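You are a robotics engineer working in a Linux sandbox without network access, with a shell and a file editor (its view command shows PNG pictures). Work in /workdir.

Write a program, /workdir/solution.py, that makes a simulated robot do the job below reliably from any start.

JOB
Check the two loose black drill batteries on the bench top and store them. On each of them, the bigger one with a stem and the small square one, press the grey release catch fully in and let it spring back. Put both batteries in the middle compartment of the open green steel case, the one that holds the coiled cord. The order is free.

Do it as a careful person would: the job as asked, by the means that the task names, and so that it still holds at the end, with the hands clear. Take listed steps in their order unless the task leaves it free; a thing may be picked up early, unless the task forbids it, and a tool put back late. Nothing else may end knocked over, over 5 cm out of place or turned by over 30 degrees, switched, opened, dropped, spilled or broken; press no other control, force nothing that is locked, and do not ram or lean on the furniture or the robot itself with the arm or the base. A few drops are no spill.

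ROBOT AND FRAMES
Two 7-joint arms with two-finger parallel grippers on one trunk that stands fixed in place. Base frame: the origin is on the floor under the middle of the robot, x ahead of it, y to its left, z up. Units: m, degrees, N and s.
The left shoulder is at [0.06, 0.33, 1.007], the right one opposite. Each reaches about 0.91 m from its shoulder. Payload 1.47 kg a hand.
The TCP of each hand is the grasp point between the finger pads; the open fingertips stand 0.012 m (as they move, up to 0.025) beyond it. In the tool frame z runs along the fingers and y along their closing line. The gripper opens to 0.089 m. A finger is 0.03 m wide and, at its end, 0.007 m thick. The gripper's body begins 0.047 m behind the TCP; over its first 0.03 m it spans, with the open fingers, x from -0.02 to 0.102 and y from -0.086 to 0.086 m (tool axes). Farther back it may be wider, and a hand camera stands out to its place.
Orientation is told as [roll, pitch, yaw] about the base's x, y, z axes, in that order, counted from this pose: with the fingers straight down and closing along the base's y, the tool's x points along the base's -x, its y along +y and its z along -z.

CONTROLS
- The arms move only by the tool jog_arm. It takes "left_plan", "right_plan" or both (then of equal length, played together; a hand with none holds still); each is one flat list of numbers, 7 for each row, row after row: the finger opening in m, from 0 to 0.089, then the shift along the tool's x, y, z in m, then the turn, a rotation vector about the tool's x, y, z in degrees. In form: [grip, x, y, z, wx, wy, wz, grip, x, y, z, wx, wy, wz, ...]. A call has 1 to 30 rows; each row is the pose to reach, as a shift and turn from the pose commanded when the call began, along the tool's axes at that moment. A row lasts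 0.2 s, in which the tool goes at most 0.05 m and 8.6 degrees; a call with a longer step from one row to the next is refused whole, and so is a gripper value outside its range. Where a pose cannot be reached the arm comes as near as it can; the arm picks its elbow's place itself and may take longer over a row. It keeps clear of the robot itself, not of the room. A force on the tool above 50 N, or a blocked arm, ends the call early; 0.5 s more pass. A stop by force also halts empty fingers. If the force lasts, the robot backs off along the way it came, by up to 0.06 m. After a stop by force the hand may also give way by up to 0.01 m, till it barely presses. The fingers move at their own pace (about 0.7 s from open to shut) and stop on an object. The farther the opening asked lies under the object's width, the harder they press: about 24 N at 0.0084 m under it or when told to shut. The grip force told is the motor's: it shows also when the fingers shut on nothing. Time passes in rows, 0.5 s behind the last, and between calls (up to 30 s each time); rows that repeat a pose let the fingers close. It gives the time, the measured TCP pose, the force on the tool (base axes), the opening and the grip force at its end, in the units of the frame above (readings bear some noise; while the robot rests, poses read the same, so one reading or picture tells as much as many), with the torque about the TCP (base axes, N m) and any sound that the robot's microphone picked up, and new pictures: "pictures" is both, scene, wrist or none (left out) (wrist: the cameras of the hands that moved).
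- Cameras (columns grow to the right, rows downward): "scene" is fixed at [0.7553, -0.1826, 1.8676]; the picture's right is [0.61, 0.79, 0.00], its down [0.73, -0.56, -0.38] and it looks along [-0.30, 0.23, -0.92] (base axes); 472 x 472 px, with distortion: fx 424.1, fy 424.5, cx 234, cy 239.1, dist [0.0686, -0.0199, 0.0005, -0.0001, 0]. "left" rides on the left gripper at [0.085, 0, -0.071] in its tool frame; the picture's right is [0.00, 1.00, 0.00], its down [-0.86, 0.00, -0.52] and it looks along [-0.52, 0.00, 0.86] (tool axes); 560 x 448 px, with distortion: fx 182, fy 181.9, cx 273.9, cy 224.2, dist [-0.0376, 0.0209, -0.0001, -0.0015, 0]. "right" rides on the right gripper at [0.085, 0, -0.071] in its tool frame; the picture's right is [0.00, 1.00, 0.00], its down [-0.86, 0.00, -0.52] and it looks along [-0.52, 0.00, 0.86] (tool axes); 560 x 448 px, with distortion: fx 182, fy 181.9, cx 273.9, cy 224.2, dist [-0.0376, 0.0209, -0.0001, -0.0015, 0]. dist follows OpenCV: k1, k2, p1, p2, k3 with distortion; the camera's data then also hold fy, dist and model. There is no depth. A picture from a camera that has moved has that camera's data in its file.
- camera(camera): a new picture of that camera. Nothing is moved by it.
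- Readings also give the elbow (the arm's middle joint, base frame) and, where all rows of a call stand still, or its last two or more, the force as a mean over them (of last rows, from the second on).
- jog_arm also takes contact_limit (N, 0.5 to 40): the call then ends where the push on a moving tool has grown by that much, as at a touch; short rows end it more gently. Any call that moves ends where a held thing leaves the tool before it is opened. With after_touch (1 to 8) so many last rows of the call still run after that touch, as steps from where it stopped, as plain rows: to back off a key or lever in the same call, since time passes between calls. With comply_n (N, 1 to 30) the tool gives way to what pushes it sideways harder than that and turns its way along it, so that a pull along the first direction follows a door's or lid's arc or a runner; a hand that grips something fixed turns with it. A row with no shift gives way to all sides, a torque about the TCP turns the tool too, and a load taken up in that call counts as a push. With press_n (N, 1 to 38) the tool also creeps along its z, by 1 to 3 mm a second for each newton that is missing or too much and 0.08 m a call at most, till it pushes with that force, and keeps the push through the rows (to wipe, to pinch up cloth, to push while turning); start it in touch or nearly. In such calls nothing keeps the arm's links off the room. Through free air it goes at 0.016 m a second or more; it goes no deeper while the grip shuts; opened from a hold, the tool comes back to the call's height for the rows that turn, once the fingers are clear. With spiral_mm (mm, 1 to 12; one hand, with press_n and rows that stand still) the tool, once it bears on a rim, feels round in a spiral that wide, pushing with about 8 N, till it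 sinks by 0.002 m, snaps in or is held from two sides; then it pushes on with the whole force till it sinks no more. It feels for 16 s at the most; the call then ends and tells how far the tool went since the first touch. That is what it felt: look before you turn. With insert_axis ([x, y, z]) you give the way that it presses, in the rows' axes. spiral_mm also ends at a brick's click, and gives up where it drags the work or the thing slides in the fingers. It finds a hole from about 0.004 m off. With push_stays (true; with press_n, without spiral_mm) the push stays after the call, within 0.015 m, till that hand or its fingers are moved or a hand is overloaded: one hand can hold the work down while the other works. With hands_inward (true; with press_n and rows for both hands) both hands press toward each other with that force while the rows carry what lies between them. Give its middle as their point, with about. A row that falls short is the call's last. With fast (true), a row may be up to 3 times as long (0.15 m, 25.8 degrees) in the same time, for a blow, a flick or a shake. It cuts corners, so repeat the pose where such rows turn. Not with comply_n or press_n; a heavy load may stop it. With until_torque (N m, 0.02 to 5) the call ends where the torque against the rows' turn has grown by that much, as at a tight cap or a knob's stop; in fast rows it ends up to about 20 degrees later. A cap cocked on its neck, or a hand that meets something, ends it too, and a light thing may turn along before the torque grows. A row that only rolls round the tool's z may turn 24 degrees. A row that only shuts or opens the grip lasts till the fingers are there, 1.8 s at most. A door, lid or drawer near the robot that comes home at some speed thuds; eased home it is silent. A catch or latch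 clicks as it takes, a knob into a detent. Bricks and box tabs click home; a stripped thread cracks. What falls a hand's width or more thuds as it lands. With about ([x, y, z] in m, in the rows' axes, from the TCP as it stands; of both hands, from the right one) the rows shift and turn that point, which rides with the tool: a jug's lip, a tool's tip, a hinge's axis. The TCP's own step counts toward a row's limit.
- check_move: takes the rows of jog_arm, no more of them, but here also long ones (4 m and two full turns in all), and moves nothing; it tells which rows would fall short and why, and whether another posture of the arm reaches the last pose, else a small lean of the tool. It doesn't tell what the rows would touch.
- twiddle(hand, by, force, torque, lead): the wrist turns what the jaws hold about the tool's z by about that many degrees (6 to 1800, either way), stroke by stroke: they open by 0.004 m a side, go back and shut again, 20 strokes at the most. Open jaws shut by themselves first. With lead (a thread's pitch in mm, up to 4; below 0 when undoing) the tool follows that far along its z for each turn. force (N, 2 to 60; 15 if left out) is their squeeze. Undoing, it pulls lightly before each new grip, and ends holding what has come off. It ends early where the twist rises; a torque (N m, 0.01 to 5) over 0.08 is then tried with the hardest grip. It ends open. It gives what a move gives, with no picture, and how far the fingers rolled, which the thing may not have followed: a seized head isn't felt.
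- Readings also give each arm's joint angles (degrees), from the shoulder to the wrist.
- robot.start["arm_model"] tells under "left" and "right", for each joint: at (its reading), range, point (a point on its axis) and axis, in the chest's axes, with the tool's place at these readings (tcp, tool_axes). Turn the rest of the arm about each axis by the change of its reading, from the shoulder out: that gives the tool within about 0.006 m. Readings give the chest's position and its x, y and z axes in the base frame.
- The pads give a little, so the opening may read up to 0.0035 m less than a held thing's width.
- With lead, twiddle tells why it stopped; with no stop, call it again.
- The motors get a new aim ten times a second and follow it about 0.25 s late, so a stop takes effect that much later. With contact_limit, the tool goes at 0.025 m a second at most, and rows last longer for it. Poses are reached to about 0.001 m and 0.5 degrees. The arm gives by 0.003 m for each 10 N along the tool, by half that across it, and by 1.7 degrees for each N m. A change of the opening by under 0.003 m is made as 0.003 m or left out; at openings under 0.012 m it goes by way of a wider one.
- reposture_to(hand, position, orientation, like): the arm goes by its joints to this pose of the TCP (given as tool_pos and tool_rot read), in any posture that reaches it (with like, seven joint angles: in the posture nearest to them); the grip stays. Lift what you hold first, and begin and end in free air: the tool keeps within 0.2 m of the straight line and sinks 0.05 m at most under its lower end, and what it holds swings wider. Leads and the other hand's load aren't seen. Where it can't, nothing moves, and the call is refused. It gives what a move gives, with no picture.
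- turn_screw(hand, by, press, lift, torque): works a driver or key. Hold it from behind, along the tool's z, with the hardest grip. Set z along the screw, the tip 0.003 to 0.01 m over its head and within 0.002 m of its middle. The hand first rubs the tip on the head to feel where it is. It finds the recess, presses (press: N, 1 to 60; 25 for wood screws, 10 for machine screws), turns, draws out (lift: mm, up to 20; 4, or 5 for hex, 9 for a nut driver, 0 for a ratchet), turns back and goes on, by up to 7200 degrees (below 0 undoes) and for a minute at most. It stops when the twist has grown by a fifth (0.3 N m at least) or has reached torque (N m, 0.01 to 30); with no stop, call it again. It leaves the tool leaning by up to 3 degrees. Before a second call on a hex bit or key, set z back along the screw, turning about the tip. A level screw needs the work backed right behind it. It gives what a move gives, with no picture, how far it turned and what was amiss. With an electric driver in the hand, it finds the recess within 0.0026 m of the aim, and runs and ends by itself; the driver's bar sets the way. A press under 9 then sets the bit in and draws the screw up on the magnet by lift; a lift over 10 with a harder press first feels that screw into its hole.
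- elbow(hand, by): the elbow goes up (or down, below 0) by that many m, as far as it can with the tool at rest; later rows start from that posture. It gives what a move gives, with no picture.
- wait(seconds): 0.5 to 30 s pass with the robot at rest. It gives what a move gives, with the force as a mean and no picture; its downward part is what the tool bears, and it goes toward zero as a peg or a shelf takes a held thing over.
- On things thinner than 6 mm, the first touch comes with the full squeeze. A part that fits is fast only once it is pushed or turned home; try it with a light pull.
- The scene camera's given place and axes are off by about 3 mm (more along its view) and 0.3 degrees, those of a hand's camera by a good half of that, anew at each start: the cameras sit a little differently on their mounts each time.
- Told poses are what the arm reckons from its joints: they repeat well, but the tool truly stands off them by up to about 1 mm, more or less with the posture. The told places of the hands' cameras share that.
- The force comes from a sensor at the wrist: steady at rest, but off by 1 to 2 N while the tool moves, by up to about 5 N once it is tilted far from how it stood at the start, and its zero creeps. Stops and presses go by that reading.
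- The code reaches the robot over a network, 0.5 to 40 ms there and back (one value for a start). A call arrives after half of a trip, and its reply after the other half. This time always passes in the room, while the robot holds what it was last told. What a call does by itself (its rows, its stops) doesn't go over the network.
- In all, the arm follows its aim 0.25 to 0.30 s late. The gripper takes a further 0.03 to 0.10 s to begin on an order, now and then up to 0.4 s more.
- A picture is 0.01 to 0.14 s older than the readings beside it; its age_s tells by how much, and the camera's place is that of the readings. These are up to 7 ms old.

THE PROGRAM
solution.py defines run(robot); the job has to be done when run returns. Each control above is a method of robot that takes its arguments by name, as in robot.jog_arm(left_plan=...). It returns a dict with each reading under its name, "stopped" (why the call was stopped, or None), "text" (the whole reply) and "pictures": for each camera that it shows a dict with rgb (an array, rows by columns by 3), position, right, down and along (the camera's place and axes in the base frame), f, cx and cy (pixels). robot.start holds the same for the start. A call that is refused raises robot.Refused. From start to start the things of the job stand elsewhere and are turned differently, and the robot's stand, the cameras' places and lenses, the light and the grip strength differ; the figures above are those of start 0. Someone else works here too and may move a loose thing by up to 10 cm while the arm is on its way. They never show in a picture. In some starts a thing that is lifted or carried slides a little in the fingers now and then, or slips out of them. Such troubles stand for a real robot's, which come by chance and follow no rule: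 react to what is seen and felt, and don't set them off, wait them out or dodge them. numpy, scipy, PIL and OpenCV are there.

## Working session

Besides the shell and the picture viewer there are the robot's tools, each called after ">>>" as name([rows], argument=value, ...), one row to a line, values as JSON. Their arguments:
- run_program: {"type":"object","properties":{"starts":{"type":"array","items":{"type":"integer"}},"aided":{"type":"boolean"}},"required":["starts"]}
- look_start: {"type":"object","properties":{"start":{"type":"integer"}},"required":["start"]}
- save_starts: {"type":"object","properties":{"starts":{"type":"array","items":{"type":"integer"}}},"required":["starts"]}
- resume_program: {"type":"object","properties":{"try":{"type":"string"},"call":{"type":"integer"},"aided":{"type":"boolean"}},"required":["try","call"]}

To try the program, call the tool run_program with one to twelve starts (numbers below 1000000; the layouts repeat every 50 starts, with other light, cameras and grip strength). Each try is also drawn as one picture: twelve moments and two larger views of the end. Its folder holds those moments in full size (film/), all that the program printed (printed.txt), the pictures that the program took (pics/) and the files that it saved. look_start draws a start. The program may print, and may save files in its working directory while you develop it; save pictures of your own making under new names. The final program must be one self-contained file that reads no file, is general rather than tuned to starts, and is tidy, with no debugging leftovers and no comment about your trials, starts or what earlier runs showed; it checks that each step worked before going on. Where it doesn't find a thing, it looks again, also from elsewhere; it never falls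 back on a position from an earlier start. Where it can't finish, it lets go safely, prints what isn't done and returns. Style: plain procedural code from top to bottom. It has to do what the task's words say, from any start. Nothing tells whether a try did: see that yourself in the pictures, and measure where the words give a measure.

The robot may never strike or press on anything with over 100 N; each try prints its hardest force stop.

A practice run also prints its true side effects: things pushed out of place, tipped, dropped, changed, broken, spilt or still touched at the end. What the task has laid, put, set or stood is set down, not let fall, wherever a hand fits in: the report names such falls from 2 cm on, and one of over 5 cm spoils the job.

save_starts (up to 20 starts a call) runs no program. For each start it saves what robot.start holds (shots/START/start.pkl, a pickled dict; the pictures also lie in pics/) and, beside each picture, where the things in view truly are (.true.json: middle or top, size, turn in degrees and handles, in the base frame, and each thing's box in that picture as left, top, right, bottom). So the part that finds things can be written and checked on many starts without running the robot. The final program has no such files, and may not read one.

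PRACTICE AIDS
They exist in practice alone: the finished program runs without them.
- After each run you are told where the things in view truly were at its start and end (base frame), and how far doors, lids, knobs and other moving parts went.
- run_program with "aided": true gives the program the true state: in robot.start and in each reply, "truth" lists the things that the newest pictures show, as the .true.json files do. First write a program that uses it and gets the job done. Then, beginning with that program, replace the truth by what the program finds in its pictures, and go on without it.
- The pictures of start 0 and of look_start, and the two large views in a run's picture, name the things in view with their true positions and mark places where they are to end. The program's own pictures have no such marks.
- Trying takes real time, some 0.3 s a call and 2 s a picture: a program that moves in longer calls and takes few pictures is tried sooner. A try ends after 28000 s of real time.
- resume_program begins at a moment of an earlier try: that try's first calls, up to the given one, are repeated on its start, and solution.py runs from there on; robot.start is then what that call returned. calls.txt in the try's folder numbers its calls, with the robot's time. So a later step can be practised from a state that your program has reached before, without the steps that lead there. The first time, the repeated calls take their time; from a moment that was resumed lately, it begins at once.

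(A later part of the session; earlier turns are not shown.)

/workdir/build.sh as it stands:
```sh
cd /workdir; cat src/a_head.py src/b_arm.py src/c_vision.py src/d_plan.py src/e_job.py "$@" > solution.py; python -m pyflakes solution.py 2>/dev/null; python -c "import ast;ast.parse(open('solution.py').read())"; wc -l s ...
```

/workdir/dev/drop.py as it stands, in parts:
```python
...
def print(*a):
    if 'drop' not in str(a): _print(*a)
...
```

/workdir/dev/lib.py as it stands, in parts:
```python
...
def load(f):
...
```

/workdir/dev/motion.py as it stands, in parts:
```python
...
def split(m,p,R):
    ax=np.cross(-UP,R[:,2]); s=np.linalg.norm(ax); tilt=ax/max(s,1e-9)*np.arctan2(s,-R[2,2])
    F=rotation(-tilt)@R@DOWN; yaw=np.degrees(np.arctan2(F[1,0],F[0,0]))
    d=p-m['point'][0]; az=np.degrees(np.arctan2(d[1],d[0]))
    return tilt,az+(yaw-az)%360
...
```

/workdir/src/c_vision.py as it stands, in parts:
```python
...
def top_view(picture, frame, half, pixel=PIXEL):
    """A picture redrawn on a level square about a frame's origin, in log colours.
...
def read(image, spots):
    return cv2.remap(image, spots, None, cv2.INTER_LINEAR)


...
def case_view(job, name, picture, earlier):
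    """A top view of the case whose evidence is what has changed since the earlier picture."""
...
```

```bash
cd /workdir && sh build.sh dev/trace.py && cat dev/brief.sh && cat dev/trace.py | head -80 && awk 'length > 110 {print FILENAME": "FNR": "length}' src/*.py
```

```text
1494 solution.py
#!/bin/sh
# short account of runs: setbacks, plans and final stock
for d in "$@"; do echo "== $d"; grep "PRINT Setb\|PRINT Stop\|CRASH\|RAISED\|Traceback" $d/log.txt | grep -v "^move RAISED\|^lower RAISED" | cut -c1-170; grep -A2 "w0.08[12][0-9]* 2[0-9]" $d/log.txt | grep -o "w0.08.*" | tr '\n' ' '; echo; grep STOCK $d/log.txt | tail -1 | cut -c1-130; done


# ---- development tracing (not part of the final program)
import pickle, time, traceback
_LOG=[]; _OUT=open('log.txt','w'); _say=print; _J={}
def _log(*a): _say(*a,file=_OUT,flush=True)
def print(*a): _log('PRINT',*a); _say(*[str(x)[:75] for x in a])
def _fmt(x):
    job=_J.get('job')
    if isinstance(x,tuple) and len(x)==2 and isinstance(x[0],np.ndarray) and np.shape(x[1])==(3,3):
        return f"[{x[0].round(4).tolist()} yaw {heading(x[1][:,0]):.1f} up {x[1][2].round(2).tolist()}]"
    if isinstance(x,tuple): return '('+', '.join(map(_fmt,x))+')'
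    if isinstance(x,dict) and 'tool' in x: return '{'+', '.join(f'{k}: {_fmt(v)}' for k,v in x.items())+'}'
    if isinstance(x,(float,np.floating)): return f'{x:.4f}'
    if callable(x): return x.__name__
    return str(x)[:60]
def _wrap(name,state=False):
    f=globals()[name]
    def g(*a,**k):
        t=time.process_time()
        if a and isinstance(a[0],dict) and 'robot' in a[0]: _J['job']=a[0]
        try: r=f(*a,**k)
        except Exception as e:
            _log(name,'RAISED',repr(e)[:200],'|',_J['job']['reply']['text'][:300].replace('\n',' ')); raise
        job=_J['job']; s=''
        if state:
            h=a[1]; q=job['reply']; s=f"{q[h+'_tool_pos']} {q[h+'_tool_rot']} F{q[h+'_wrist_force']} T{q[h+'_wrist_torque']} w{q[h+'_width']} {q[h+'_finger_force']}"
        _log(f"{job['reply']['time']:.1f}",name,*[x for x in a if isinstance(x,str)],{x:y for x,y in k.items() if x=='touch'} or '','->',_fmt(r),s,f'({time.process_time()-t:.1f}s)' if not state else '')
        return r
    g.__name__=name; globals()[name]=g
for _n in 'search_case refine_case fit_tumbled find_on_bench find_in_case next_step approach deliver'.split(): _wrap(_n)
for _n in 'nudge set_grip lower'.split(): _wrap(_n,True)
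_move=move; _wrap('move',True); _logged_move=move
def move(job,hand,*a,**k): return (_logged_move if 'touch' in k else _move)(job,hand,*a,**k)
_fit_level=fit_level
def fit_level(name,views,pose,reach,yaws):
    r=_fit_level(name,views,pose,reach,yaws)
    if reach>0.05: _log('   fit_level',name,len(views),_fmt(r))
    return r
_take=take_picture
def take_picture(job,camera):
    _J['job']=job; p=_take(job,camera)
    _LOG.append(dict(hand=camera,pic=p,by=[f.name for f in traceback.extract_stack()[-6:-1]],poses=dict(job['poses']),reply={k:v for k,v in job['reply'].items() if k not in('pictures','truth','arm_model')}))
    return p
_stock=take_stock
def take_stock(job):
    _stock(job); _log('STOCK',{n:(to_local(job['case'],p[0]).round(3).tolist(),p[1][2].round(1).tolist()) for n,p in job['poses'].items()},job['put'],{h:round(1000*np.median(o),1) for h,o in job['offsets'].items() if o},'pic',len(_LOG))
_run=run
def run(robot):
    try: _run(robot)
    except Exception: _log(traceback.format_exc()); _say('CRASH',traceback.format_exc()[-400:])
    pickle.dump(_LOG,open('log.pkl','wb'))
src/c_vision.py: 62: 113
src/d_plan.py: 93: 115
src/d_plan.py: 124: 112
src/d_plan.py: 128: 115
src/d_plan.py: 144: 121
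src/e_job.py: 58: 111
src/e_job.py: 70: 114
src/e_job.py: 193: 116
src/e_job.py: 280: 119
```

>>> run_program(starts=[27,28,29,30,31,32,33,34])

```text
start 27: the program ran to its end; ended at 250 s after 173 calls; force stops 0; side effects: none; picture: runs/015_start27/film.png
truly, at the start (base frame, m): stem battery catch middle [0.58, -0.21, 0.921], turned to -0.0 degrees (shut 0.0, open 7.0); stem battery middle [0.607, -0.21, 0.886], turned -90.0 degrees; steel case middle bay top [0.467, 0.155, 0.854], turned -90.0 degrees; square battery catch middle [0.455, -0.242, 0.891], turned to -0.0 degrees (shut 0.0, open 7.0); square battery middle [0.453, -0.281, 0.873], turned -93.0 degrees; steel drill case latch middle [0.354, 0.0, 0.902], turned to 172.0 degrees (shut 0.0, open 172.0); steel case handle middle [0.329, 0.147, 0.897], turned to 28.2 degrees (shut 0.0, open 85.0); box charger cord middle [0.465, 0.175, 0.871]; box charger plug middle [0.546, 0.105, 0.871], turned -174.0 degrees; old cordless drill trigger middle [0.563, 0.054, 0.883], slid to -0.0 (shut 0.0, open 0.008); steel drill case latch middle [0.354, 0.3, 0.902], turned to 172.0 degrees (shut 0.0, open 172.0); steel drill case middle [0.506, 0.15, 0.896], turned -90.0 degrees; old cordless drill middle [0.556, 0.055, 0.883], turned 90.0 degrees; box charger middle [0.488, 0.292, 0.903], turned -90.0 degrees; old cordless drill chuck middle [0.608, 0.162, 0.882], turned to 0.4 degrees (shut 0.0, open 360.0); steel drill case lid middle [0.734, 0.15, 1.06], turned to 121.0 degrees (shut 0.0, open 121.0)
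truly, at the end (base frame, m): stem battery catch middle [0.432, 0.105, 0.932], turned to -0.0 degrees (shut 0.0, open 7.0); stem battery middle [0.432, 0.136, 0.899], turned 0.0 degrees; steel case middle bay top [0.467, 0.155, 0.854], turned -90.0 degrees; square battery catch middle [0.495, 0.229, 0.9], turned to -0.0 degrees (shut 0.0, open 7.0); square battery middle [0.495, 0.189, 0.886], turned -89.0 degrees; steel drill case latch middle [0.354, 0.3, 0.902], turned to 172.0 degrees (shut 0.0, open 172.0); compact drill trigger middle [0.577, 0.472, 0.905], slid to -0.0 (shut 0.0, open 0.008); box charger middle [0.488, 0.292, 0.903], turned -90.0 degrees; moulded drill case middle [0.521, 0.664, 0.877], turned -90.0 degrees; compact drill middle [0.561, 0.473, 0.905], turned 90.0 degrees
truly, parts that move: stem battery catch turns from 0 (shut) to 7 (open) degrees: -0 at the start, -0 to 7 on the way, -0 at the end; square battery catch turns from 0 (shut) to 7 (open) degrees: -0 at the start, -0 to 7 on the way, -0 at the end; steel drill case latch turns from 0 (shut) to 172 (open) degrees: 172 at the start, 172 to 172 on the way, 172 at the end; steel case handle turns from 0 (shut) to 85 (open) degrees: 28.2 at the start, 28.2 to 28.4 on the way, 28.4 at the end; old cordless drill trigger slides from 0 (shut) to 8 (open) mm: -0 at the start, -0 to -0 on the way, -0 at the end; steel drill case latch turns from 0 (shut) to 172 (open) degrees: 172 at the start, 172 to 172 on the way, 172 at the end; old cordless drill chuck turns from 0 (shut) to 360 (open) degrees: 0.4 at the start, 0.4 to 0.4 on the way, 0.4 at the end; steel drill case lid turns from 0 (shut) to 121 (open) degrees: 121 at the start, 121 to 121 on the way, 121 at the end
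Setback: the square battery isn't where it was
Both catches are pressed and both batteries are stored.

start 28: the program ran to its end; ended at 215 s after 140 calls; force stops 0; side effects: none; picture: runs/015_start28/film.png
truly, at the start (base frame, m): stem battery catch middle [0.58, -0.21, 0.921], turned to -0.0 degrees (shut 0.0, open 7.0); stem battery middle [0.607, -0.21, 0.886], turned -90.0 degrees; steel case middle bay top [0.467, 0.155, 0.854], turned -90.0 degrees; square battery catch middle [0.367, -0.184, 0.891], turned to -0.0 degrees (shut 0.0, open 7.0); square battery middle [0.389, -0.152, 0.873], turned 55.0 degrees; steel drill case latch middle [0.354, 0.0, 0.902], turned to 172.0 degrees (shut 0.0, open 172.0); steel case handle middle [0.329, 0.147, 0.897], turned to 28.2 degrees (shut 0.0, open 85.0); box charger cord middle [0.465, 0.175, 0.871]; box charger plug middle [0.546, 0.105, 0.871], turned -174.0 degrees; old cordless drill trigger middle [0.563, 0.054, 0.883], slid to -0.0 (shut 0.0, open 0.008); steel drill case middle [0.506, 0.15, 0.896], turned -90.0 degrees; old cordless drill middle [0.556, 0.055, 0.883], turned 90.0 degrees; steel drill case latch middle [0.354, 0.3, 0.902], turned to 172.0 degrees (shut 0.0, open 172.0); box charger middle [0.488, 0.292, 0.903], turned -90.0 degrees; steel drill case lid middle [0.734, 0.15, 1.06], turned to 121.0 degrees (shut 0.0, open 121.0); old cordless drill chuck middle [0.608, 0.162, 0.882], turned to 0.4 degrees (shut 0.0, open 360.0)
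truly, at the end (base frame, m): stem battery catch middle [0.43, 0.107, 0.932], turned to -0.0 degrees (shut 0.0, open 7.0); stem battery middle [0.43, 0.138, 0.9], turned 0.0 degrees; steel case middle bay top [0.467, 0.155, 0.854], turned -90.0 degrees; square battery catch middle [0.497, 0.152, 0.907], turned to -0.0 degrees (shut 0.0, open 7.0); square battery middle [0.496, 0.189, 0.885], turned 91.0 degrees; moulded drill case middle [0.521, 0.664, 0.877], turned -90.0 degrees; box charger middle [0.488, 0.292, 0.903], turned -90.0 degrees; compact drill middle [0.561, 0.473, 0.905], turned 90.0 degrees
truly, parts that move: stem battery catch turns from 0 (shut) to 7 (open) degrees: -0 at the start, -0 to 7 on the way, -0 at the end; square battery catch turns from 0 (shut) to 7 (open) degrees: -0 at the start, -0 to 7 on the way, -0 at the end; steel drill case latch turns from 0 (shut) to 172 (open) degrees: 172 at the start, 172 to 172 on the way, 172 at the end; steel case handle turns from 0 (shut) to 85 (open) degrees: 28.2 at the start, 28.2 to 28.4 on the way, 28.4 at the end; old cordless drill trigger slides from 0 (shut) to 8 (open) mm: -0 at the start, -0 to -0 on the way, -0 at the end; steel drill case latch turns from 0 (shut) to 172 (open) degrees: 172 at the start, 172 to 172 on the way, 172 at the end; steel drill case lid turns from 0 (shut) to 121 (open) degrees: 121 at the start, 121 to 121 on the way, 121 at the end; old cordless drill chuck turns from 0 (shut) to 360 (open) degrees: 0.4 at the start, 0.4 to 0.4 on the way, 0.4 at the end
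Both catches are pressed and both batteries are stored.

start 29: the program ran to its end; ended at 309 s after 184 calls; force stops 0; side effects: none; picture: runs/015_start29/film.png
truly, at the start (base frame, m): stem battery catch middle [0.73, -0.06, 0.921], turned to -0.0 degrees (shut 0.0, open 7.0); stem battery middle [0.757, -0.06, 0.886], turned -90.0 degrees; steel case middle bay top [0.617, 0.305, 0.854], turned -90.0 degrees; square battery catch middle [0.585, -0.211, 0.891], turned to -0.0 degrees (shut 0.0, open 7.0); square battery middle [0.576, -0.173, 0.873], turned 103.0 degrees; steel drill case latch middle [0.504, 0.15, 0.902], turned to 172.0 degrees (shut 0.0, open 172.0); steel case handle middle [0.479, 0.297, 0.897], turned to 28.2 degrees (shut 0.0, open 85.0)
truly, at the end (base frame, m): stem battery catch middle [0.575, 0.256, 0.932], turned to -0.0 degrees (shut 0.0, open 7.0); stem battery middle [0.573, 0.287, 0.9], turned 6.0 degrees; steel case middle bay top [0.617, 0.305, 0.854], turned -90.0 degrees; square battery catch middle [0.66, 0.304, 0.907], turned to -0.0 degrees (shut 0.0, open 7.0); square battery middle [0.657, 0.342, 0.887], turned 90.0 degrees; steel drill case latch middle [0.504, 0.45, 0.902], turned to 172.0 degrees (shut 0.0, open 172.0); steel case handle middle [0.479, 0.297, 0.897], turned to 28.5 degrees (shut 0.0, open 85.0)
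truly, parts that move: stem battery catch turns from 0 (shut) to 7 (open) degrees: -0 at the start, -0 to 7 on the way, -0 at the end; square battery catch turns from 0 (shut) to 7 (open) degrees: -0 at the start, -0 to 7 on the way, -0 at the end; steel drill case latch turns from 0 (shut) to 172 (open) degrees: 172 at the start, 172 to 172 on the way, 172 at the end; steel case handle turns from 0 (shut) to 85 (open) degrees: 28.2 at the start, 28.2 to 28.5 on the way, 28.5 at the end; steel drill case latch turns from 0 (shut) to 172 (open) degrees: 172 at the start, 172 to 172 on the way, 172 at the end; steel drill case latch turns from 0 (shut) to 172 (open) degrees: 172 at the start, 172 to 172 on the way, 172 at the end; old cordless drill chuck turns from 0 (shut) to 360 (open) degrees: 0.4 at the start, 0.4 to 0.4 on the way, 0.4 at the end; old cordless drill trigger slides from 0 (shut) to 8 (open) mm: -0 at the start, -0 to -0 on the way, -0 at the end
Both catches are pressed and both batteries are stored.

start 30: the program ran to its end; ended at 284 s after 172 calls; force stops 0; side effects: none; picture: runs/015_start30/film.png
truly, at the start (base frame, m): stem battery catch middle [0.63, -0.21, 0.921], turned to -0.0 degrees (shut 0.0, open 7.0); stem battery middle [0.657, -0.21, 0.886], turned -90.0 degrees; steel case middle bay top [0.517, 0.155, 0.854], turned -90.0 degrees; square battery catch middle [0.488, -0.331, 0.891], turned to -0.0 degrees (shut 0.0, open 7.0); square battery middle [0.458, -0.357, 0.873], turned -139.0 degrees; steel drill case latch middle [0.404, 0.0, 0.902], turned to 172.0 degrees (shut 0.0, open 172.0); steel case handle middle [0.379, 0.147, 0.897], turned to 28.2 degrees (shut 0.0, open 85.0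); box charger cord middle [0.515, 0.175, 0.871]; old cordless drill trigger middle [0.613, 0.054, 0.883], slid to -0.0 (shut 0.0, open 0.008); box charger plug middle [0.596, 0.105, 0.871], turned -174.0 degrees; old cordless drill middle [0.606, 0.055, 0.883], turned 90.0 degrees; steel drill case middle [0.556, 0.15, 0.896], turned -90.0 degrees; steel drill case latch middle [0.404, 0.3, 0.902], turned to 172.0 degrees (shut 0.0, open 172.0); box charger middle [0.538, 0.292, 0.903], turned -90.0 degrees; old cordless drill chuck middle [0.658, 0.162, 0.882], turned to 0.4 degrees (shut 0.0, open 360.0); steel drill case lid middle [0.784, 0.15, 1.06], turned to 121.0 degrees (shut 0.0, open 121.0)
truly, at the end (base frame, m): stem battery catch middle [0.48, 0.107, 0.932], turned to -0.0 degrees (shut 0.0, open 7.0); stem battery middle [0.478, 0.139, 0.9], turned 3.0 degrees; steel case middle bay top [0.517, 0.155, 0.854], turned -90.0 degrees; square battery catch middle [0.542, 0.232, 0.904], turned to -0.0 degrees (shut 0.0, open 7.0); square battery middle [0.543, 0.192, 0.887], turned -90.0 degrees; steel drill case latch middle [0.404, 0.3, 0.902], turned to 172.0 degrees (shut 0.0, open 172.0); box charger middle [0.538, 0.292, 0.903], turned -90.0 degrees; moulded drill case middle [0.571, 0.664, 0.877], turned -90.0 degrees; compact drill trigger middle [0.627, 0.472, 0.905], slid to -0.0 (shut 0.0, open 0.008)
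truly, parts that move: stem battery catch turns from 0 (shut) to 7 (open) degrees: -0 at the start, -0 to 7 on the way, -0 at the end; square battery catch turns from 0 (shut) to 7 (open) degrees: -0 at the start, -0 to 7 on the way, -0 at the end; steel drill case latch turns from 0 (shut) to 172 (open) degrees: 172 at the start, 172 to 172 on the way, 172 at the end; steel case handle turns from 0 (shut) to 85 (open) degrees: 28.2 at the start, 28.2 to 28.5 on the way, 28.5 at the end; old cordless drill trigger slides from 0 (shut) to 8 (open) mm: -0 at the start, -0 to -0 on the way, -0 at the end; steel drill case latch turns from 0 (shut) to 172 (open) degrees: 172 at the start, 172 to 172 on the way, 172 at the end; old cordless drill chuck turns from 0 (shut) to 360 (open) degrees: 0.4 at the start, 0.4 to 0.4 on the way, 0.4 at the end; steel drill case lid turns from 0 (shut) to 121 (open) degrees: 121 at the start, 121 to 121 on the way, 121 at the end
Setback: the fingers didn't close squarely on the square battery
Setback: the fingers didn't close squarely on the square battery
Both catches are pressed and both batteries are stored.

start 31: the program ran to its end; ended at 397 s after 248 calls; force stops 0; side effects: none; picture: runs/015_start31/film.png
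truly, at the start (base frame, m): stem battery catch middle [0.58, -0.21, 0.921], turned to -0.0 degrees (shut 0.0, open 7.0); stem battery middle [0.607, -0.21, 0.886], turned -90.0 degrees; steel case middle bay top [0.467, 0.155, 0.854], turned -90.0 degrees; square battery catch middle [0.521, -0.444, 0.891], turned to -0.0 degrees (shut 0.0, open 7.0); square battery middle [0.482, -0.439, 0.873], turned 173.0 degrees; steel drill case latch middle [0.354, 0.0, 0.902], turned to 172.0 degrees (shut 0.0, open 172.0); steel case handle middle [0.329, 0.147, 0.897], turned to 28.2 degrees (shut 0.0, open 85.0); old cordless drill trigger middle [0.563, 0.054, 0.883], slid to -0.0 (shut 0.0, open 0.008); old cordless drill middle [0.556, 0.055, 0.883], turned 90.0 degrees; box charger plug middle [0.545, 0.105, 0.871], turned -174.0 degrees; box charger cord middle [0.465, 0.175, 0.871]; steel drill case middle [0.506, 0.15, 0.896], turned -90.0 degrees; steel drill case lid middle [0.734, 0.15, 1.06], turned to 121.0 degrees (shut 0.0, open 121.0); old cordless drill chuck middle [0.608, 0.162, 0.882], turned to 0.4 degrees (shut 0.0, open 360.0); steel drill case latch middle [0.354, 0.3, 0.902], turned to 172.0 degrees (shut 0.0, open 172.0); box charger middle [0.487, 0.292, 0.903], turned -90.0 degrees
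truly, at the end (base frame, m): stem battery catch middle [0.437, 0.109, 0.932], turned to -0.0 degrees (shut 0.0, open 7.0); stem battery middle [0.437, 0.139, 0.9], turned 0.0 degrees; steel case middle bay top [0.467, 0.155, 0.854], turned -90.0 degrees; square battery catch middle [0.501, 0.233, 0.9], turned to -0.0 degrees (shut 0.0, open 7.0); square battery middle [0.501, 0.192, 0.885], turned -90.0 degrees; compact drill trigger middle [0.577, 0.472, 0.905], slid to -0.0 (shut 0.0, open 0.008); moulded drill case middle [0.521, 0.664, 0.877], turned -90.0 degrees; box charger middle [0.487, 0.292, 0.903], turned -90.0 degrees; compact drill middle [0.561, 0.473, 0.905], turned 90.0 degrees
truly, parts that move: stem battery catch turns from 0 (shut) to 7 (open) degrees: -0 at the start, -0 to 7 on the way, -0 at the end; square battery catch turns from 0 (shut) to 7 (open) degrees: -0 at the start, -0 to 7 on the way, -0 at the end; steel drill case latch turns from 0 (shut) to 172 (open) degrees: 172 at the start, 172 to 172 on the way, 172 at the end; steel case handle turns from 0 (shut) to 85 (open) degrees: 28.2 at the start, 28.2 to 28.5 on the way, 28.5 at the end; old cordless drill trigger slides from 0 (shut) to 8 (open) mm: -0 at the start, -0 to -0 on the way, -0 at the end; steel drill case lid turns from 0 (shut) to 121 (open) degrees: 121 at the start, 121 to 121 on the way, 121 at the end; old cordless drill chuck turns from 0 (shut) to 360 (open) degrees: 0.4 at the start, 0.4 to 0.4 on the way, 0.4 at the end; steel drill case latch turns from 0 (shut) to 172 (open) degrees: 172 at the start, 172 to 172 on the way, 172 at the end
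Setback: the square battery isn't where it was
Setback: stopped in row 8 (right hand): the held thing left the tool; the c
Setback: stopped in row 13 (right hand): the held thing left the tool; the 
Both catches are pressed and both batteries are stored.

start 32: the program ran to its end; ended at 262 s after 183 calls; force stops 0; side effects: none; picture: runs/015_start32/film.png
truly, at the start (base frame, m): stem battery catch middle [0.63, -0.21, 0.921], turned to -0.0 degrees (shut 0.0, open 7.0); stem battery middle [0.657, -0.21, 0.886], turned -90.0 degrees; steel case middle bay top [0.517, 0.155, 0.854], turned -90.0 degrees; square battery catch middle [0.426, -0.275, 0.891], turned to -0.0 degrees (shut 0.0, open 7.0); square battery middle [0.46, -0.255, 0.873], turned 30.0 degrees; steel drill case latch middle [0.404, 0.0, 0.902], turned to 172.0 degrees (shut 0.0, open 172.0); steel case handle middle [0.379, 0.147, 0.897], turned to 28.2 degrees (shut 0.0, open 85.0); box charger cord middle [0.515, 0.175, 0.871]; steel drill case latch middle [0.404, 0.3, 0.902], turned to 172.0 degrees (shut 0.0, open 172.0); steel drill case middle [0.556, 0.15, 0.896], turned -90.0 degrees; box charger plug middle [0.596, 0.105, 0.871], turned -174.0 degrees; old cordless drill trigger middle [0.613, 0.054, 0.883], slid to -0.0 (shut 0.0, open 0.008); old cordless drill middle [0.606, 0.055, 0.883], turned 90.0 degrees; box charger middle [0.538, 0.292, 0.903], turned -90.0 degrees; old cordless drill chuck middle [0.658, 0.162, 0.882], turned to 0.4 degrees (shut 0.0, open 360.0); steel drill case lid middle [0.784, 0.15, 1.06], turned to 121.0 degrees (shut 0.0, open 121.0)
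truly, at the end (base frame, m): stem battery catch middle [0.483, 0.107, 0.932], turned to -0.0 degrees (shut 0.0, open 7.0); stem battery middle [0.483, 0.137, 0.899], turned 1.0 degrees; steel case middle bay top [0.517, 0.155, 0.854], turned -90.0 degrees; square battery catch middle [0.546, 0.156, 0.907], turned to -0.0 degrees (shut 0.0, open 7.0); square battery middle [0.545, 0.194, 0.885], turned 91.0 degrees; steel drill case latch middle [0.404, 0.3, 0.902], turned to 172.0 degrees (shut 0.0, open 172.0); box charger middle [0.538, 0.292, 0.903], turned -90.0 degrees; moulded drill case middle [0.571, 0.664, 0.877], turned -90.0 degrees
truly, parts that move: stem battery catch turns from 0 (shut) to 7 (open) degrees: -0 at the start, -0 to 7 on the way, -0 at the end; square battery catch turns from 0 (shut) to 7 (open) degrees: -0 at the start, -0 to 7 on the way, -0 at the end; steel drill case latch turns from 0 (shut) to 172 (open) degrees: 172 at the start, 172 to 172 on the way, 172 at the end; steel case handle turns from 0 (shut) to 85 (open) degrees: 28.2 at the start, 28.2 to 28.5 on the way, 28.5 at the end; steel drill case latch turns from 0 (shut) to 172 (open) degrees: 172 at the start, 172 to 172 on the way, 172 at the end; old cordless drill trigger slides from 0 (shut) to 8 (open) mm: -0 at the start, -0 to -0 on the way, -0 at the end; old cordless drill chuck turns from 0 (shut) to 360 (open) degrees: 0.4 at the start, 0.4 to 0.4 on the way, 0.4 at the end; steel drill case lid turns from 0 (shut) to 121 (open) degrees: 121 at the start, 121 to 121 on the way, 121 at the end
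Setback: the square battery isn't where it was
Both catches are pressed and both batteries are stored.

start 33: the program ran to its end; ended at 215 s after 139 calls; force stops 0; side effects: none; picture: runs/015_start33/film.png
truly, at the start (base frame, m): stem battery catch middle [0.63, -0.16, 0.921], turned to -0.0 degrees (shut 0.0, open 7.0); stem battery middle [0.657, -0.16, 0.886], turned -90.0 degrees; steel case middle bay top [0.517, 0.205, 0.854], turned -90.0 degrees; square battery catch middle [0.476, -0.336, 0.891], turned to -0.0 degrees (shut 0.0, open 7.0); square battery middle [0.465, -0.374, 0.873], turned -106.0 degrees; steel drill case latch middle [0.404, 0.05, 0.902], turned to 172.0 degrees (shut 0.0, open 172.0); steel case handle middle [0.379, 0.197, 0.897], turned to 28.2 degrees (shut 0.0, open 85.0); old cordless drill trigger middle [0.613, 0.104, 0.883], slid to -0.0 (shut 0.0, open 0.008); old cordless drill middle [0.606, 0.105, 0.883], turned 90.0 degrees; box charger plug middle [0.595, 0.155, 0.871], turned -174.0 degrees; box charger cord middle [0.515, 0.225, 0.871]; steel drill case middle [0.556, 0.2, 0.896], turned -90.0 degrees; steel drill case latch middle [0.404, 0.35, 0.902], turned to 172.0 degrees (shut 0.0, open 172.0); old cordless drill chuck middle [0.658, 0.212, 0.882], turned to 0.4 degrees (shut 0.0, open 360.0); box charger middle [0.537, 0.342, 0.903], turned -90.0 degrees; steel drill case lid middle [0.784, 0.2, 1.06], turned to 121.0 degrees (shut 0.0, open 121.0)
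truly, at the end (base frame, m): stem battery catch middle [0.482, 0.157, 0.931], turned to -0.0 degrees (shut 0.0, open 7.0); stem battery middle [0.479, 0.189, 0.9], turned 4.0 degrees; steel case middle bay top [0.517, 0.205, 0.854], turned -90.0 degrees; square battery catch middle [0.56, 0.203, 0.907], turned to -0.0 degrees (shut 0.0, open 7.0); square battery middle [0.557, 0.241, 0.887], turned 90.0 degrees; steel drill case latch middle [0.404, 0.35, 0.902], turned to 172.0 degrees (shut 0.0, open 172.0); box charger middle [0.537, 0.342, 0.903], turned -90.0 degrees; compact drill trigger middle [0.627, 0.522, 0.905], slid to -0.0 (shut 0.0, open 0.008); steel case handle middle [0.379, 0.197, 0.897], turned to 28.5 degrees (shut 0.0, open 85.0); compact drill middle [0.611, 0.523, 0.905], turned 90.0 degrees
truly, parts that move: stem battery catch turns from 0 (shut) to 7 (open) degrees: -0 at the start, -0 to 7 on the way, -0 at the end; square battery catch turns from 0 (shut) to 7 (open) degrees: -0 at the start, -0 to 7 on the way, -0 at the end; steel drill case latch turns from 0 (shut) to 172 (open) degrees: 172 at the start, 172 to 172 on the way, 172 at the end; steel case handle turns from 0 (shut) to 85 (open) degrees: 28.2 at the start, 28.2 to 28.5 on the way, 28.5 at the end; old cordless drill trigger slides from 0 (shut) to 8 (open) mm: -0 at the start, -0 to -0 on the way, -0 at the end; steel drill case latch turns from 0 (shut) to 172 (open) degrees: 172 at the start, 172 to 172 on the way, 172 at the end; old cordless drill chuck turns from 0 (shut) to 360 (open) degrees: 0.4 at the start, 0.4 to 0.4 on the way, 0.4 at the end; steel drill case lid turns from 0 (shut) to 121 (open) degrees: 121 at the start, 121 to 121 on the way, 121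 at the end
Both catches are pressed and both batteries are stored.

start 34: the program ran to its end; ended at 262 s after 179 calls; force stops 0; side effects: none; picture: runs/015_start34/film.png
truly, at the start (base frame, m): stem battery catch middle [0.63, -0.21, 0.921], turned to -0.0 degrees (shut 0.0, open 7.0); stem battery middle [0.657, -0.21, 0.886], turned -90.0 degrees; steel case middle bay top [0.517, 0.155, 0.854], turned -90.0 degrees; square battery catch middle [0.601, -0.391, 0.891], turned to -0.0 degrees (shut 0.0, open 7.0); square battery middle [0.564, -0.404, 0.873], turned -160.0 degrees; steel drill case latch middle [0.404, 0.0, 0.902], turned to 172.0 degrees (shut 0.0, open 172.0); steel case handle middle [0.379, 0.147, 0.897], turned to 28.2 degrees (shut 0.0, open 85.0); old cordless drill trigger middle [0.613, 0.054, 0.883], slid to -0.0 (shut 0.0, open 0.008); old cordless drill middle [0.606, 0.055, 0.883], turned 90.0 degrees; steel drill case lid middle [0.784, 0.15, 1.06], turned to 121.0 degrees (shut 0.0, open 121.0); box charger plug middle [0.596, 0.105, 0.871], turned -174.0 degrees; box charger cord middle [0.515, 0.175, 0.871]; steel drill case middle [0.556, 0.15, 0.896], turned -90.0 degrees; old cordless drill chuck middle [0.658, 0.162, 0.882], turned to 0.4 degrees (shut 0.0, open 360.0); box charger middle [0.538, 0.292, 0.903], turned -90.0 degrees; steel drill case latch middle [0.404, 0.3, 0.902], turned to 172.0 degrees (shut 0.0, open 172.0)
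truly, at the end (base frame, m): stem battery catch middle [0.483, 0.109, 0.932], turned to -0.0 degrees (shut 0.0, open 7.0); stem battery middle [0.484, 0.14, 0.9], turned 0.0 degrees; steel case middle bay top [0.517, 0.155, 0.854], turned -90.0 degrees; square battery catch middle [0.553, 0.233, 0.9], turned to -0.0 degrees (shut 0.0, open 7.0); square battery middle [0.553, 0.192, 0.885], turned -90.0 degrees; steel drill case latch middle [0.404, 0.3, 0.902], turned to 172.0 degrees (shut 0.0, open 172.0); box charger middle [0.538, 0.292, 0.903], turned -90.0 degrees; moulded drill case middle [0.571, 0.664, 0.877], turned -90.0 degrees
truly, parts that move: stem battery catch turns from 0 (shut) to 7 (open) degrees: -0 at the start, -0 to 7 on the way, -0 at the end; square battery catch turns from 0 (shut) to 7 (open) degrees: -0 at the start, -0 to 7 on the way, -0 at the end; steel drill case latch turns from 0 (shut) to 172 (open) degrees: 172 at the start, 172 to 172 on the way, 172 at the end; steel case handle turns from 0 (shut) to 85 (open) degrees: 28.2 at the start, 28.2 to 28.5 on the way, 28.5 at the end; old cordless drill trigger slides from 0 (shut) to 8 (open) mm: -0 at the start, -0 to -0 on the way, -0 at the end; steel drill case lid turns from 0 (shut) to 121 (open) degrees: 121 at the start, 121 to 121 on the way, 121 at the end; old cordless drill chuck turns from 0 (shut) to 360 (open) degrees: 0.4 at the start, 0.4 to 0.4 on the way, 0.4 at the end; steel drill case latch turns from 0 (shut) to 172 (open) degrees: 172 at the start, 172 to 172 on the way, 172 at the end
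Setback: the fingertips missed the stem battery's catch
Both catches are pressed and both batteries are stored.
```

```bash
cd /workdir && grep -n "next_step\|fit_level\|Setback\|set_grip\|STOCK\|find_on\|fit_tumbled\|RAISED" runs/015_start30/log.txt | cut -c1-260 | head -70
```

```text
3:   fit_level stem 3 ([[0.6567, -0.2089, 0.886] yaw 0.5 up [0.0, 0.0, 1.0]], 1.0308)
4:   fit_level stem 3 ([[0.6112, -0.2076, 0.886] yaw 178.1 up [0.0, 0.0, 1.0]], 0.5070)
5:30.4 find_on_bench stem  -> ([[0.6567, -0.2089, 0.886] yaw 0.5 up [0.0, 0.0, 1.0]], 1.0308)  (4.2s)
6:   fit_level square 3 ([[0.4584, -0.3564, 0.873] yaw -139.0 up [0.0, 0.0, 1.0]], 1.2592)
7:   fit_level square 3 ([[0.4586, -0.3561, 0.873] yaw 41.0 up [0.0, 0.0, 1.0]], 1.0138)
8:42.1 find_on_bench square  -> ([[0.4584, -0.3564, 0.873] yaw -139.0 up [0.0, 0.0, 1.0]], 1.2592)  (2.7s)
9:STOCK {'stem': ([0.141, -0.363, 0.032], [0.0, 0.0, 1.0]), 'square': ([-0.057, -0.511, 0.019], [0.0, 0.0, 1.0])} set() {'right': np.float64(1.7), 'left': np.float64(1.2)} pic 16
10:42.1 next_step  -> (squeeze_catch, {cost: 0.0000, name: square, hand: right, tool: [[0.4603, -0.3548, 0.892] yaw -49.0 up [0.0, 0.0, -1.0]]})  (0.0s)
11:   fit_level square 1 ([[0.4576, -0.3583, 0.873] yaw -140.7 up [0.0, 0.0, 1.0]], 1.4044)
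12:   fit_level square 1 ([[0.4575, -0.3562, 0.873] yaw -140.5 up [0.0, 0.0, 1.0]], 1.5006)
16:54.7 set_grip right  -> 0.0821 [0.4602, -0.3552, 0.8932] [0.2, 0.4, 129.5] F[-0.6, -1.1, 4.1] T[0.18, -0.15, -0.06] w0.0821 20.7 
17:56.0 set_grip right  -> 0.0887 [0.4602, -0.3552, 0.8933] [0.2, 0.4, 129.5] F[0.5, -0.3, 0.1] T[0.05, 0.07, 0.0] w0.0887 0.1 
18:61.8 set_grip right  -> 0.0853 [0.46, -0.3553, 0.8934] [0.3, 0.4, 129.5] F[-0.3, -1.2, 0.3] T[0.07, 0.07, 0.0] w0.0853 4.9 
19:62.7 set_grip right  -> 0.0887 [0.46, -0.3553, 0.8934] [0.3, 0.4, 129.5] F[0.4, -0.4, -0.3] T[0.07, 0.05, 0.0] w0.0887 0.0 
20:63.5 next_step  -> (poke_catch, {cost: 0.0000, name: stem, hand: right, tool: [[0.6277, -0.2092, 0.9504] yaw 90.5 up [0.0, 0.0, -1.0]]})  (0.0s)
21:   fit_level stem 1 ([[0.6566, -0.2092, 0.886] yaw 0.2 up [0.0, 0.0, 1.0]], 1.1569)
22:   fit_level stem 1 ([[0.657, -0.2089, 0.886] yaw 0.2 up [0.0, 0.0, 1.0]], 1.1547)
24:72.2 set_grip right  -> 0.0000 [0.6272, -0.2096, 1.0102] [0.2, -0.1, -89.6] F[-0.3, 0.1, -0.1] T[0.0, -0.06, 0.01] w0.0 15.4 
35:90.0 set_grip right  -> 0.0887 [0.6276, -0.209, 0.9801] [0.3, 0.2, -89.8] F[0.2, -0.1, 0.2] T[0.03, 0.02, 0.01] w0.0887 0.0 
36:90.0 next_step  -> (carry, {cost: 2.4622, name: stem, hand: right, tool: [[0.6346, -0.2309, 0.909] yaw 90.2 up [0.0, 0.0, -1.0]], width: 0.0500, opening: 0.0720, place: [[0.4773, 0.1418, 0.896] yaw 90.0 up [0.0, 0.0, 1.0]]})  (0.3s)
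37:   fit_level stem 1 ([[0.6577, -0.2084, 0.886] yaw 0.3 up [0.0, 0.0, 1.0]], 1.2735)
38:   fit_level stem 1 ([[0.6574, -0.2089, 0.886] yaw 0.4 up [0.0, 0.0, 1.0]], 1.2765)
40:93.5 set_grip right  -> 0.0719 [0.635, -0.231, 0.969] [-0.1, 0.0, -89.7] F[0.1, -0.1, -0.2] T[0.02, 0.02, 0.0] w0.0719 0.1 
42:98.8 set_grip right  -> 0.0499 [0.6353, -0.231, 0.9093] [0.0, -0.1, -89.4] F[0.0, -0.6, 0.4] T[0.09, 0.0, -0.01] w0.0499 20.5 
47:114.1 set_grip right  -> 0.0580 [0.4993, 0.1194, 0.9236] [0.1, 0.2, 0.0] F[0.0, -1.5, 1.1] T[0.03, -0.02, 0.03] w0.058 0.7 
48:117.9 set_grip right  -> 0.0887 [0.4986, 0.1206, 1.0245] [-0.3, 0.1, 0.0] F[-0.2, 0.1, 0.2] T[0.0, -0.02, 0.0] w0.0887 0.1 
52:139.3 fit_tumbled square  -> ([[0.5219, 0.2654, 0.9682] yaw -1.1 up [-0.04, -0.96, 0.28]], 0.6199)  (4.6s)
54:STOCK {'stem': ([-0.04, -0.017, 0.049], [0.1, 0.0, 1.0]), 'square': ([0.003, 0.11, 0.114], [-0.0, -1.0, 0.3])} {'stem'} {'right': np.float64(1.4), 'left': np.float64(1.2)} pic 30
55:139.3 next_step  -> (carry, {cost: 0.9199, name: square, hand: left, tool: [[0.5218, 0.2604, 0.9849] yaw -1.7 up [-0.0, -0.28, -0.96]], width: 0.0460, opening: 0.0680, place: [[0.5457, 0.1908, 0.888] yaw -90.7 up [0.0, -1.0, 0.0]]})  (0.1s)
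57:150.6 set_grip left  -> 0.0679 [0.5216, 0.243, 1.0414] [-16.6, 0.1, 178.3] F[0.2, -0.1, -0.2] T[0.03, 0.03, 0.01] w0.0679 0.0 
59:155.1 set_grip left  -> 0.0000 [0.5213, 0.2599, 0.9854] [-16.3, -0.3, 178.3] F[0.3, -0.3, 0.1] T[0.04, 0.04, 0.02] w0.0 16.6 
60:156.7 set_grip left  -> 0.0684 [0.5213, 0.2599, 0.9854] [-16.3, -0.3, 178.3] F[0.2, -0.3, 0.1] T[0.04, 0.04, 0.01] w0.0684 0.0 
61:PRINT Setback: the fingers didn't close squarely on the square battery
62:161.1 set_grip left  -> 0.0887 [0.521, 0.248, 1.0287] [-16.3, -0.3, 178.3] F[0.2, -0.1, -0.1] T[0.03, 0.03, 0.01] w0.0887 0.1 
65:168.1 fit_tumbled square  -> ([[0.5223, 0.2644, 0.9703] yaw -2.4 up [0.0, -0.96, 0.29]], 0.6206)  (4.7s)
67:STOCK {'stem': ([-0.04, -0.017, 0.049], [0.1, 0.0, 1.0]), 'square': ([0.004, 0.109, 0.116], [0.0, -1.0, 0.3])} {'stem'} {'right': np.float64(1.4), 'left': np.float64(1.2)} pic 34
68:168.1 next_step  -> (carry, {cost: 2.2128, name: square, hand: right, tool: [[0.5071, 0.2605, 0.9853] yaw -5.3 up [0.17, -0.29, -0.94]], width: 0.0460, opening: 0.0680, place: [[0.5457, 0.1908, 0.888] yaw 89.3 up [0.0, -1.0, 0.0]]})  (0.3s)
70:185.1 set_grip right  -> 0.0676 [0.5053, 0.2435, 1.0437] [-17.1, 9.8, 174.9] F[0.5, -0.2, 0.1] T[0.06, 0.06, 0.04] w0.0676 0.0 
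72:189.8 set_grip right  -> 0.0000 [0.5072, 0.2599, 0.9858] [-16.8, 9.4, 174.5] F[0.4, -0.1, -0.5] T[0.05, 0.04, 0.05] w0.0 17.6 
73:191.3 set_grip right  -> 0.0684 [0.5072, 0.2599, 0.9857] [-16.8, 9.4, 174.5] F[0.2, 0.0, -0.3] T[0.04, 0.02, 0.03] w0.0684 0.0 
74:PRINT Setback: the fingers didn't close squarely on the square battery
75:195.5 set_grip right  -> 0.0887 [0.5069, 0.248, 1.0282] [-16.8, 9.4, 174.5] F[0.0, 0.1, -0.4] T[0.03, -0.01, 0.03] w0.0887 0.1 
78:208.9 fit_tumbled square  -> ([[0.5228, 0.2591, 0.9736] yaw 177.2 up [0.03, -1.0, -0.09]], 0.5862)  (4.4s)
80:   fit_level square 3 ([[0.4587, -0.3562, 0.873] yaw -139.8 up [0.0, 0.0, 1.0]], 1.2603)
81:   fit_level square 3 ([[0.4589, -0.3561, 0.873] yaw 40.3 up [0.0, 0.0, 1.0]], 1.0047)
82:229.1 fit_tumbled square  -> ([[0.4586, -0.3563, 0.8728] yaw -139.9 up [0.02, -0.01, 1.0]], 1.1932)  (3.5s)
83:229.1 find_on_bench square  -> ([[0.4587, -0.3562, 0.873] yaw -139.8 up [0.0, 0.0, 1.0]], 1.2603)  (6.1s)
84:STOCK {'stem': ([-0.04, -0.017, 0.049], [0.1, 0.0, 1.0]), 'square': ([-0.052, -0.512, 0.019], [0.0, 0.0, 1.0])} {'stem'} {'right': np.float64(1.5), 'left': np.float64(1.2)} pic 43
85:229.1 next_step  -> (carry, {cost: 2.4826, name: square, hand: right, tool: [[0.4531, -0.3609, 0.8882] yaw 40.2 up [0.34, 0.0, -0.94]], width: 0.0560, opening: 0.0780, place: [[0.5457, 0.1908, 0.883] yaw -90.7 up [0.0, 0.0, 1.0]]})  (0.2s)
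86:   fit_level square 1 ([[0.458, -0.3558, 0.873] yaw -139.5 up [0.0, 0.0, 1.0]], 1.5007)
87:   fit_level square 1 ([[0.4583, -0.3561, 0.873] yaw -139.7 up [0.0, 0.0, 1.0]], 1.4978)
89:239.4 set_grip right  -> 0.0780 [0.4526, -0.3607, 0.9481] [-0.2, 20.5, -139.8] F[0.3, 0.0, 0.2] T[0.02, 0.04, 0.03] w0.078 0.0 
91:243.9 set_grip right  -> 0.0560 [0.4528, -0.3611, 0.8888] [0.3, 19.9, -139.6] F[1.6, 0.2, 0.2] T[0.03, 0.19, 0.03] w0.056 21.4 
96:260.8 set_grip right  -> 0.0635 [0.5452, 0.1844, 0.9032] [0.1, 20.0, -90.7] F[0.4, 0.3, -0.7] T[0.01, 0.05, 0.04] w0.0635 0.1 
97:265.0 set_grip right  -> 0.0887 [0.5448, 0.1841, 1.0248] [0.1, 20.0, -90.7] F[0.5, 0.5, -0.2] T[-0.04, 0.06, 0.05] w0.0887 0.1 
101:STOCK {'stem': ([-0.04, -0.017, 0.049], [0.1, 0.0, 1.0]), 'square': ([0.027, 0.04, 0.036], [0.0, 0.1, 1.0])} {'square', 'stem'} {'right': np.float64(1.5), 'left': np.float64(1.1)} pic 49
102:277.2 next_step  -> (None, None)  (0.0s)
```

```bash
cd /workdir && grep -n "next_step\|fit_level\|Setback\|move\|STOCK\|find_on\|fit_tumbled\|RAISED" runs/015_start34/log.txt | cut -c1-240 | head -40
```

```text
3:   fit_level stem 3 ([[0.6559, -0.2094, 0.886] yaw 0.5 up [0.0, 0.0, 1.0]], 1.0033)
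4:   fit_level stem 3 ([[0.6111, -0.2084, 0.886] yaw 179.2 up [0.0, 0.0, 1.0]], 0.4754)
5:30.1 find_on_bench stem  -> ([[0.6559, -0.2094, 0.886] yaw 0.5 up [0.0, 0.0, 1.0]], 1.0033)  (4.1s)
6:   fit_level square 3 ([[0.5633, -0.4037, 0.873] yaw -160.1 up [0.0, 0.0, 1.0]], 1.0259)
7:   fit_level square 3 ([[0.5708, -0.4005, 0.873] yaw 19.9 up [0.0, 0.0, 1.0]], 0.8306)
8:41.1 find_on_bench square  -> ([[0.5633, -0.4037, 0.873] yaw -160.1 up [0.0, 0.0, 1.0]], 1.0259)  (2.8s)
9:STOCK {'stem': ([0.143, -0.365, 0.032], [0.0, 0.0, 1.0]), 'square': ([0.051, -0.559, 0.019], [0.0, 0.0, 1.0])} set() {'right': np.float64(1.9), 'left': np.float64(1.1)} pic 16
10:41.1 next_step  -> (squeeze_catch, {cost: 0.0000, name: square, hand: right, tool: [[0.5656, -0.4028, 0.892] yaw -70.1 up [0.0, 0.0, -1.0]]})  (0.0s)
11:   fit_level square 1 ([[0.5633, -0.4041, 0.873] yaw -161.8 up [0.0, 0.0, 1.0]], 1.2076)
12:   fit_level square 1 ([[0.5631, -0.4043, 0.873] yaw -162.1 up [0.0, 0.0, 1.0]], 1.1673)
14:49.1 move right {'touch': 3} -> False [0.5649, -0.4041, 0.9162] [0.0, -0.2, 108.2] F[-0.2, -0.2, 0.2] T[0.03, -0.03, 0.0] w0.0888 0.0 
15:53.7 move right {'touch': 3} -> False [0.5648, -0.4039, 0.8919] [0.0, -0.2, 108.2] F[0.4, -0.2, 0.3] T[0.03, 0.0, 0.01] w0.0888 0.2 
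20:60.8 next_step  -> (poke_catch, {cost: 0.0000, name: stem, hand: right, tool: [[0.6269, -0.2097, 0.9504] yaw 90.5 up [0.0, 0.0, -1.0]]})  (0.0s)
21:   fit_level stem 1 ([[0.6565, -0.2093, 0.886] yaw -0.1 up [0.0, 0.0, 1.0]], 1.0681)
22:   fit_level stem 1 ([[0.6562, -0.2089, 0.886] yaw 0.0 up [0.0, 0.0, 1.0]], 1.0304)
25:72.8 move right {'touch': 3} -> False [0.6272, -0.2089, 0.958] [0.1, 0.1, -90.3] F[-0.3, -0.6, -0.1] T[0.08, -0.04, 0.0] w0.0 22.4 
26:76.6 move right {'touch': 2} -> False [0.6268, -0.2092, 0.9426] [-0.2, -0.1, -89.8] F[0.0, -0.5, -0.5] T[0.08, 0.01, 0.01] w0.0 22.4 
27:PRINT Setback: the fingertips missed the stem battery's catch
30:   fit_level stem 3 ([[0.6088, -0.2635, 0.886] yaw -0.5 up [0.0, 0.0, 1.0]], 0.9964)
31:   fit_level stem 3 ([[0.5645, -0.2632, 0.886] yaw 179.1 up [0.0, 0.0, 1.0]], 0.4685)
32:106.4 find_on_bench stem  -> ([[0.6088, -0.2635, 0.886] yaw -0.5 up [0.0, 0.0, 1.0]], 0.9964)  (4.1s)
33:   fit_level square 3 ([[0.561, -0.4032, 0.873] yaw -161.7 up [0.0, 0.0, 1.0]], 0.9898)
34:   fit_level square 3 ([[0.5688, -0.3998, 0.873] yaw 19.5 up [0.0, 0.0, 1.0]], 0.8388)
35:117.0 find_on_bench square  -> ([[0.561, -0.4032, 0.873] yaw -161.7 up [0.0, 0.0, 1.0]], 0.9898)  (2.6s)
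36:STOCK {'stem': ([0.096, -0.419, 0.032], [0.0, 0.0, 1.0]), 'square': ([0.049, -0.559, 0.019], [0.0, 0.0, 1.0])} set() {'right': np.float64(1.8), 'left': np.float64(1.2)} pic 34
37:117.0 next_step  -> (poke_catch, {cost: 0.0000, name: stem, hand: right, tool: [[0.5798, -0.2633, 0.9504] yaw 89.5 up [0.0, 0.0, -1.0]]})  (0.0s)
38:   fit_level stem 1 ([[0.6088, -0.2637, 0.886] yaw 0.0 up [0.0, 0.0, 1.0]], 1.0758)
39:   fit_level stem 1 ([[0.6084, -0.2637, 0.886] yaw -0.3 up [0.0, 0.0, 1.0]], 1.0297)
42:128.1 move right {'touch': 3} -> False [0.5794, -0.2641, 0.9581] [0.0, -0.2, -90.4] F[0.2, -0.9, -0.1] T[0.13, 0.03, 0.0] w0.0 22.4 
43:130.7 move right {'touch': 2} -> True [0.579, -0.2631, 0.9503] [0.0, -0.2, -90.4] F[0.1, -0.4, 0.6] T[0.07, 0.04, 0.01] w0.0 22.0 
50:139.4 move right {'touch': 2} -> True [0.5792, -0.263, 0.9502] [0.0, -0.2, -90.4] F[-0.1, -0.5, 0.5] T[0.09, 0.0, 0.01] w0.0 21.9 
52:141.7 next_step  -> (carry, {cost: 2.4622, name: stem, hand: right, tool: [[0.5858, -0.2856, 0.909] yaw 89.7 up [0.0, 0.0, -1.0]], width: 0.0500, opening: 0.0720, place: [[0.4757, 0.1434, 0.896] yaw 89.8 up [0.0, 0.0, 1.0]]})  (0.3s)
53:   fit_level stem 1 ([[0.61, -0.2635, 0.886] yaw -0.9 up [0.0, 0.0, 1.0]], 1.1162)
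54:   fit_level stem 1 ([[0.6104, -0.2634, 0.886] yaw -0.8 up [0.0, 0.0, 1.0]], 1.1288)
57:148.5 move right {'touch': 5} -> False [0.5873, -0.2854, 0.9098] [0.1, -0.2, -91.0] F[-0.2, -0.5, 0.0] T[0.07, -0.02, 0.01] w0.072 0.1 
59:160.5 move right {'touch': 8} -> True [0.4982, 0.1214, 0.9319] [0.5, 0.4, -0.3] F[-0.4, -0.7, -2.4] T[0.1, -0.05, 0.0] w0.0499 27.5 
68:189.0 fit_tumbled square  -> ([[0.5142, 0.2852, 0.9614] yaw 91.9 up [0.1, 0.02, 0.99]], 0.2709)  (4.6s)
70:   fit_level square 3 ([[0.561, -0.4028, 0.873] yaw -161.4 up [0.0, 0.0, 1.0]], 1.0128)
71:   fit_level square 3 ([[0.5675, -0.4003, 0.873] yaw 20.3 up [0.0, 0.0, 1.0]], 0.8232)
72:208.5 fit_tumbled square  -> ([[0.5616, -0.4036, 0.8709] yaw -162.4 up [-0.01, 0.08, 1.0]], 1.0490)  (3.1s)
```

```bash
cd /workdir && cat dev/show.py && cat > dev/t30.py <<'E'
import sys,pickle; sys.path.insert(0,'/workdir')
import numpy as np, cv2
src=''.join(open(f'/workdir/src/{n}.py').read() for n in 'a_head b_arm c_vision d_plan e_job'.split())
exec(src)
L=pickle.load(open(sys.argv[1]+'/log.pkl','rb'))
idx=[i for i,e in enumerate(L) if 'look_into_case' in e['by'] and 'survey' not in e['by']]
print(idx)
groups=[idx[i:i+4] for i in range(0,len(idx),4)]
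a=[L[i]['pic'] for i in groups[int(sys.argv[2])]]; b=[L[i]['pic'] for i in groups[int(sys.argv[3])]]
job={'case':b[0]['case'],'poses':{}}
rows=[]
for p,q in zip(b,a):
    v=case_view(job,'square',p,q)
    w=top_view(q,v['frame'],0.22)
    im=lambda c: np.uint8(np.clip((np.exp(c)-6)*1.6,0,255))
    rows.append(np.vstack([im(w['colour']),im(v['colour']),np.uint8(np.dstack([(v['evidence']+1)*127]*3))]))
cv2.imwrite('/tmp/v.png',cv2.resize(np.hstack(rows),None,fx=.75,fy=.75,interpolation=cv2.INTER_AREA)[...,::-1])
E
python3 dev/t30.py runs/015_start30 0 1; sed -n 1,2p runs/015_start30/log.txt; sed -n 49,54p runs/015_start30/log.txt | cut -c1-200
```

```text
import sys,pickle,numpy as np,cv2
L=pickle.load(open(sys.argv[1]+'/log.pkl','rb'))
ims=[]
for i in map(int,sys.argv[2:]):
    im=L[i]['pic']['rgb'].copy(); im=cv2.resize(im,(560,448)); cv2.putText(im,f"{i} {L[i]['hand']} {L[i]['by'][-1]} t{L[i]['reply']['time']:.0f}",(5,18),0,0.55,(255,255,0),1); ims.append(im)
while len(ims)%2 and len(ims)>1: ims.append(ims[0]*0)
im=ims[0] if len(ims)==1 else np.vstack([np.hstack(ims[i:i+2]) for i in range(0,len(ims),2)])
cv2.imwrite('/tmp/v.png',im[...,::-1])
[2, 3, 4, 5, 22, 23, 24, 25, 26, 27, 28, 29, 30, 31, 32, 33, 34, 35, 36, 37, 45, 46, 47, 48]
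9.1 search_case  -> ([[0.5153, 0.1543, 0.854] yaw -0.0 up [0.0, 0.0, 1.0]], 1.3360)  (0.9s)
17.0 refine_case  -> ([[0.5154, 0.1543, 0.854] yaw -0.2 up [0.0, 0.0, 1.0]], 0.6622)  (0.3s)
132.3 refine_case  -> ([[0.5172, 0.1552, 0.854] yaw -0.7 up [0.0, 0.0, 1.0]], 0.6504)  (0.2s)
139.3 refine_case  -> ([[0.5164, 0.1548, 0.854] yaw -0.5 up [0.0, 0.0, 1.0]], 0.7087)  (0.2s)
139.3 find_in_case stem  -> ([[0.4767, 0.1387, 0.9033] yaw 93.4 up [0.13, 0.02, 0.99]], 0.9314)  (1.4s)
139.3 fit_tumbled square  -> ([[0.5219, 0.2654, 0.9682] yaw -1.1 up [-0.04, -0.96, 0.28]], 0.6199)  (4.6s)
139.3 find_in_case square  -> ([[0.5219, 0.2654, 0.9682] yaw -1.1 up [-0.04, -0.96, 0.28]], 0.6199)  (5.1s)
STOCK {'stem': ([-0.04, -0.017, 0.049], [0.1, 0.0, 1.0]), 'square': ([0.003, 0.11, 0.114], [-0.0, -1.0, 0.3])} {'stem'} {'right': np.float64(1.4), 'left': np.float64(1.2)} pic 30
```

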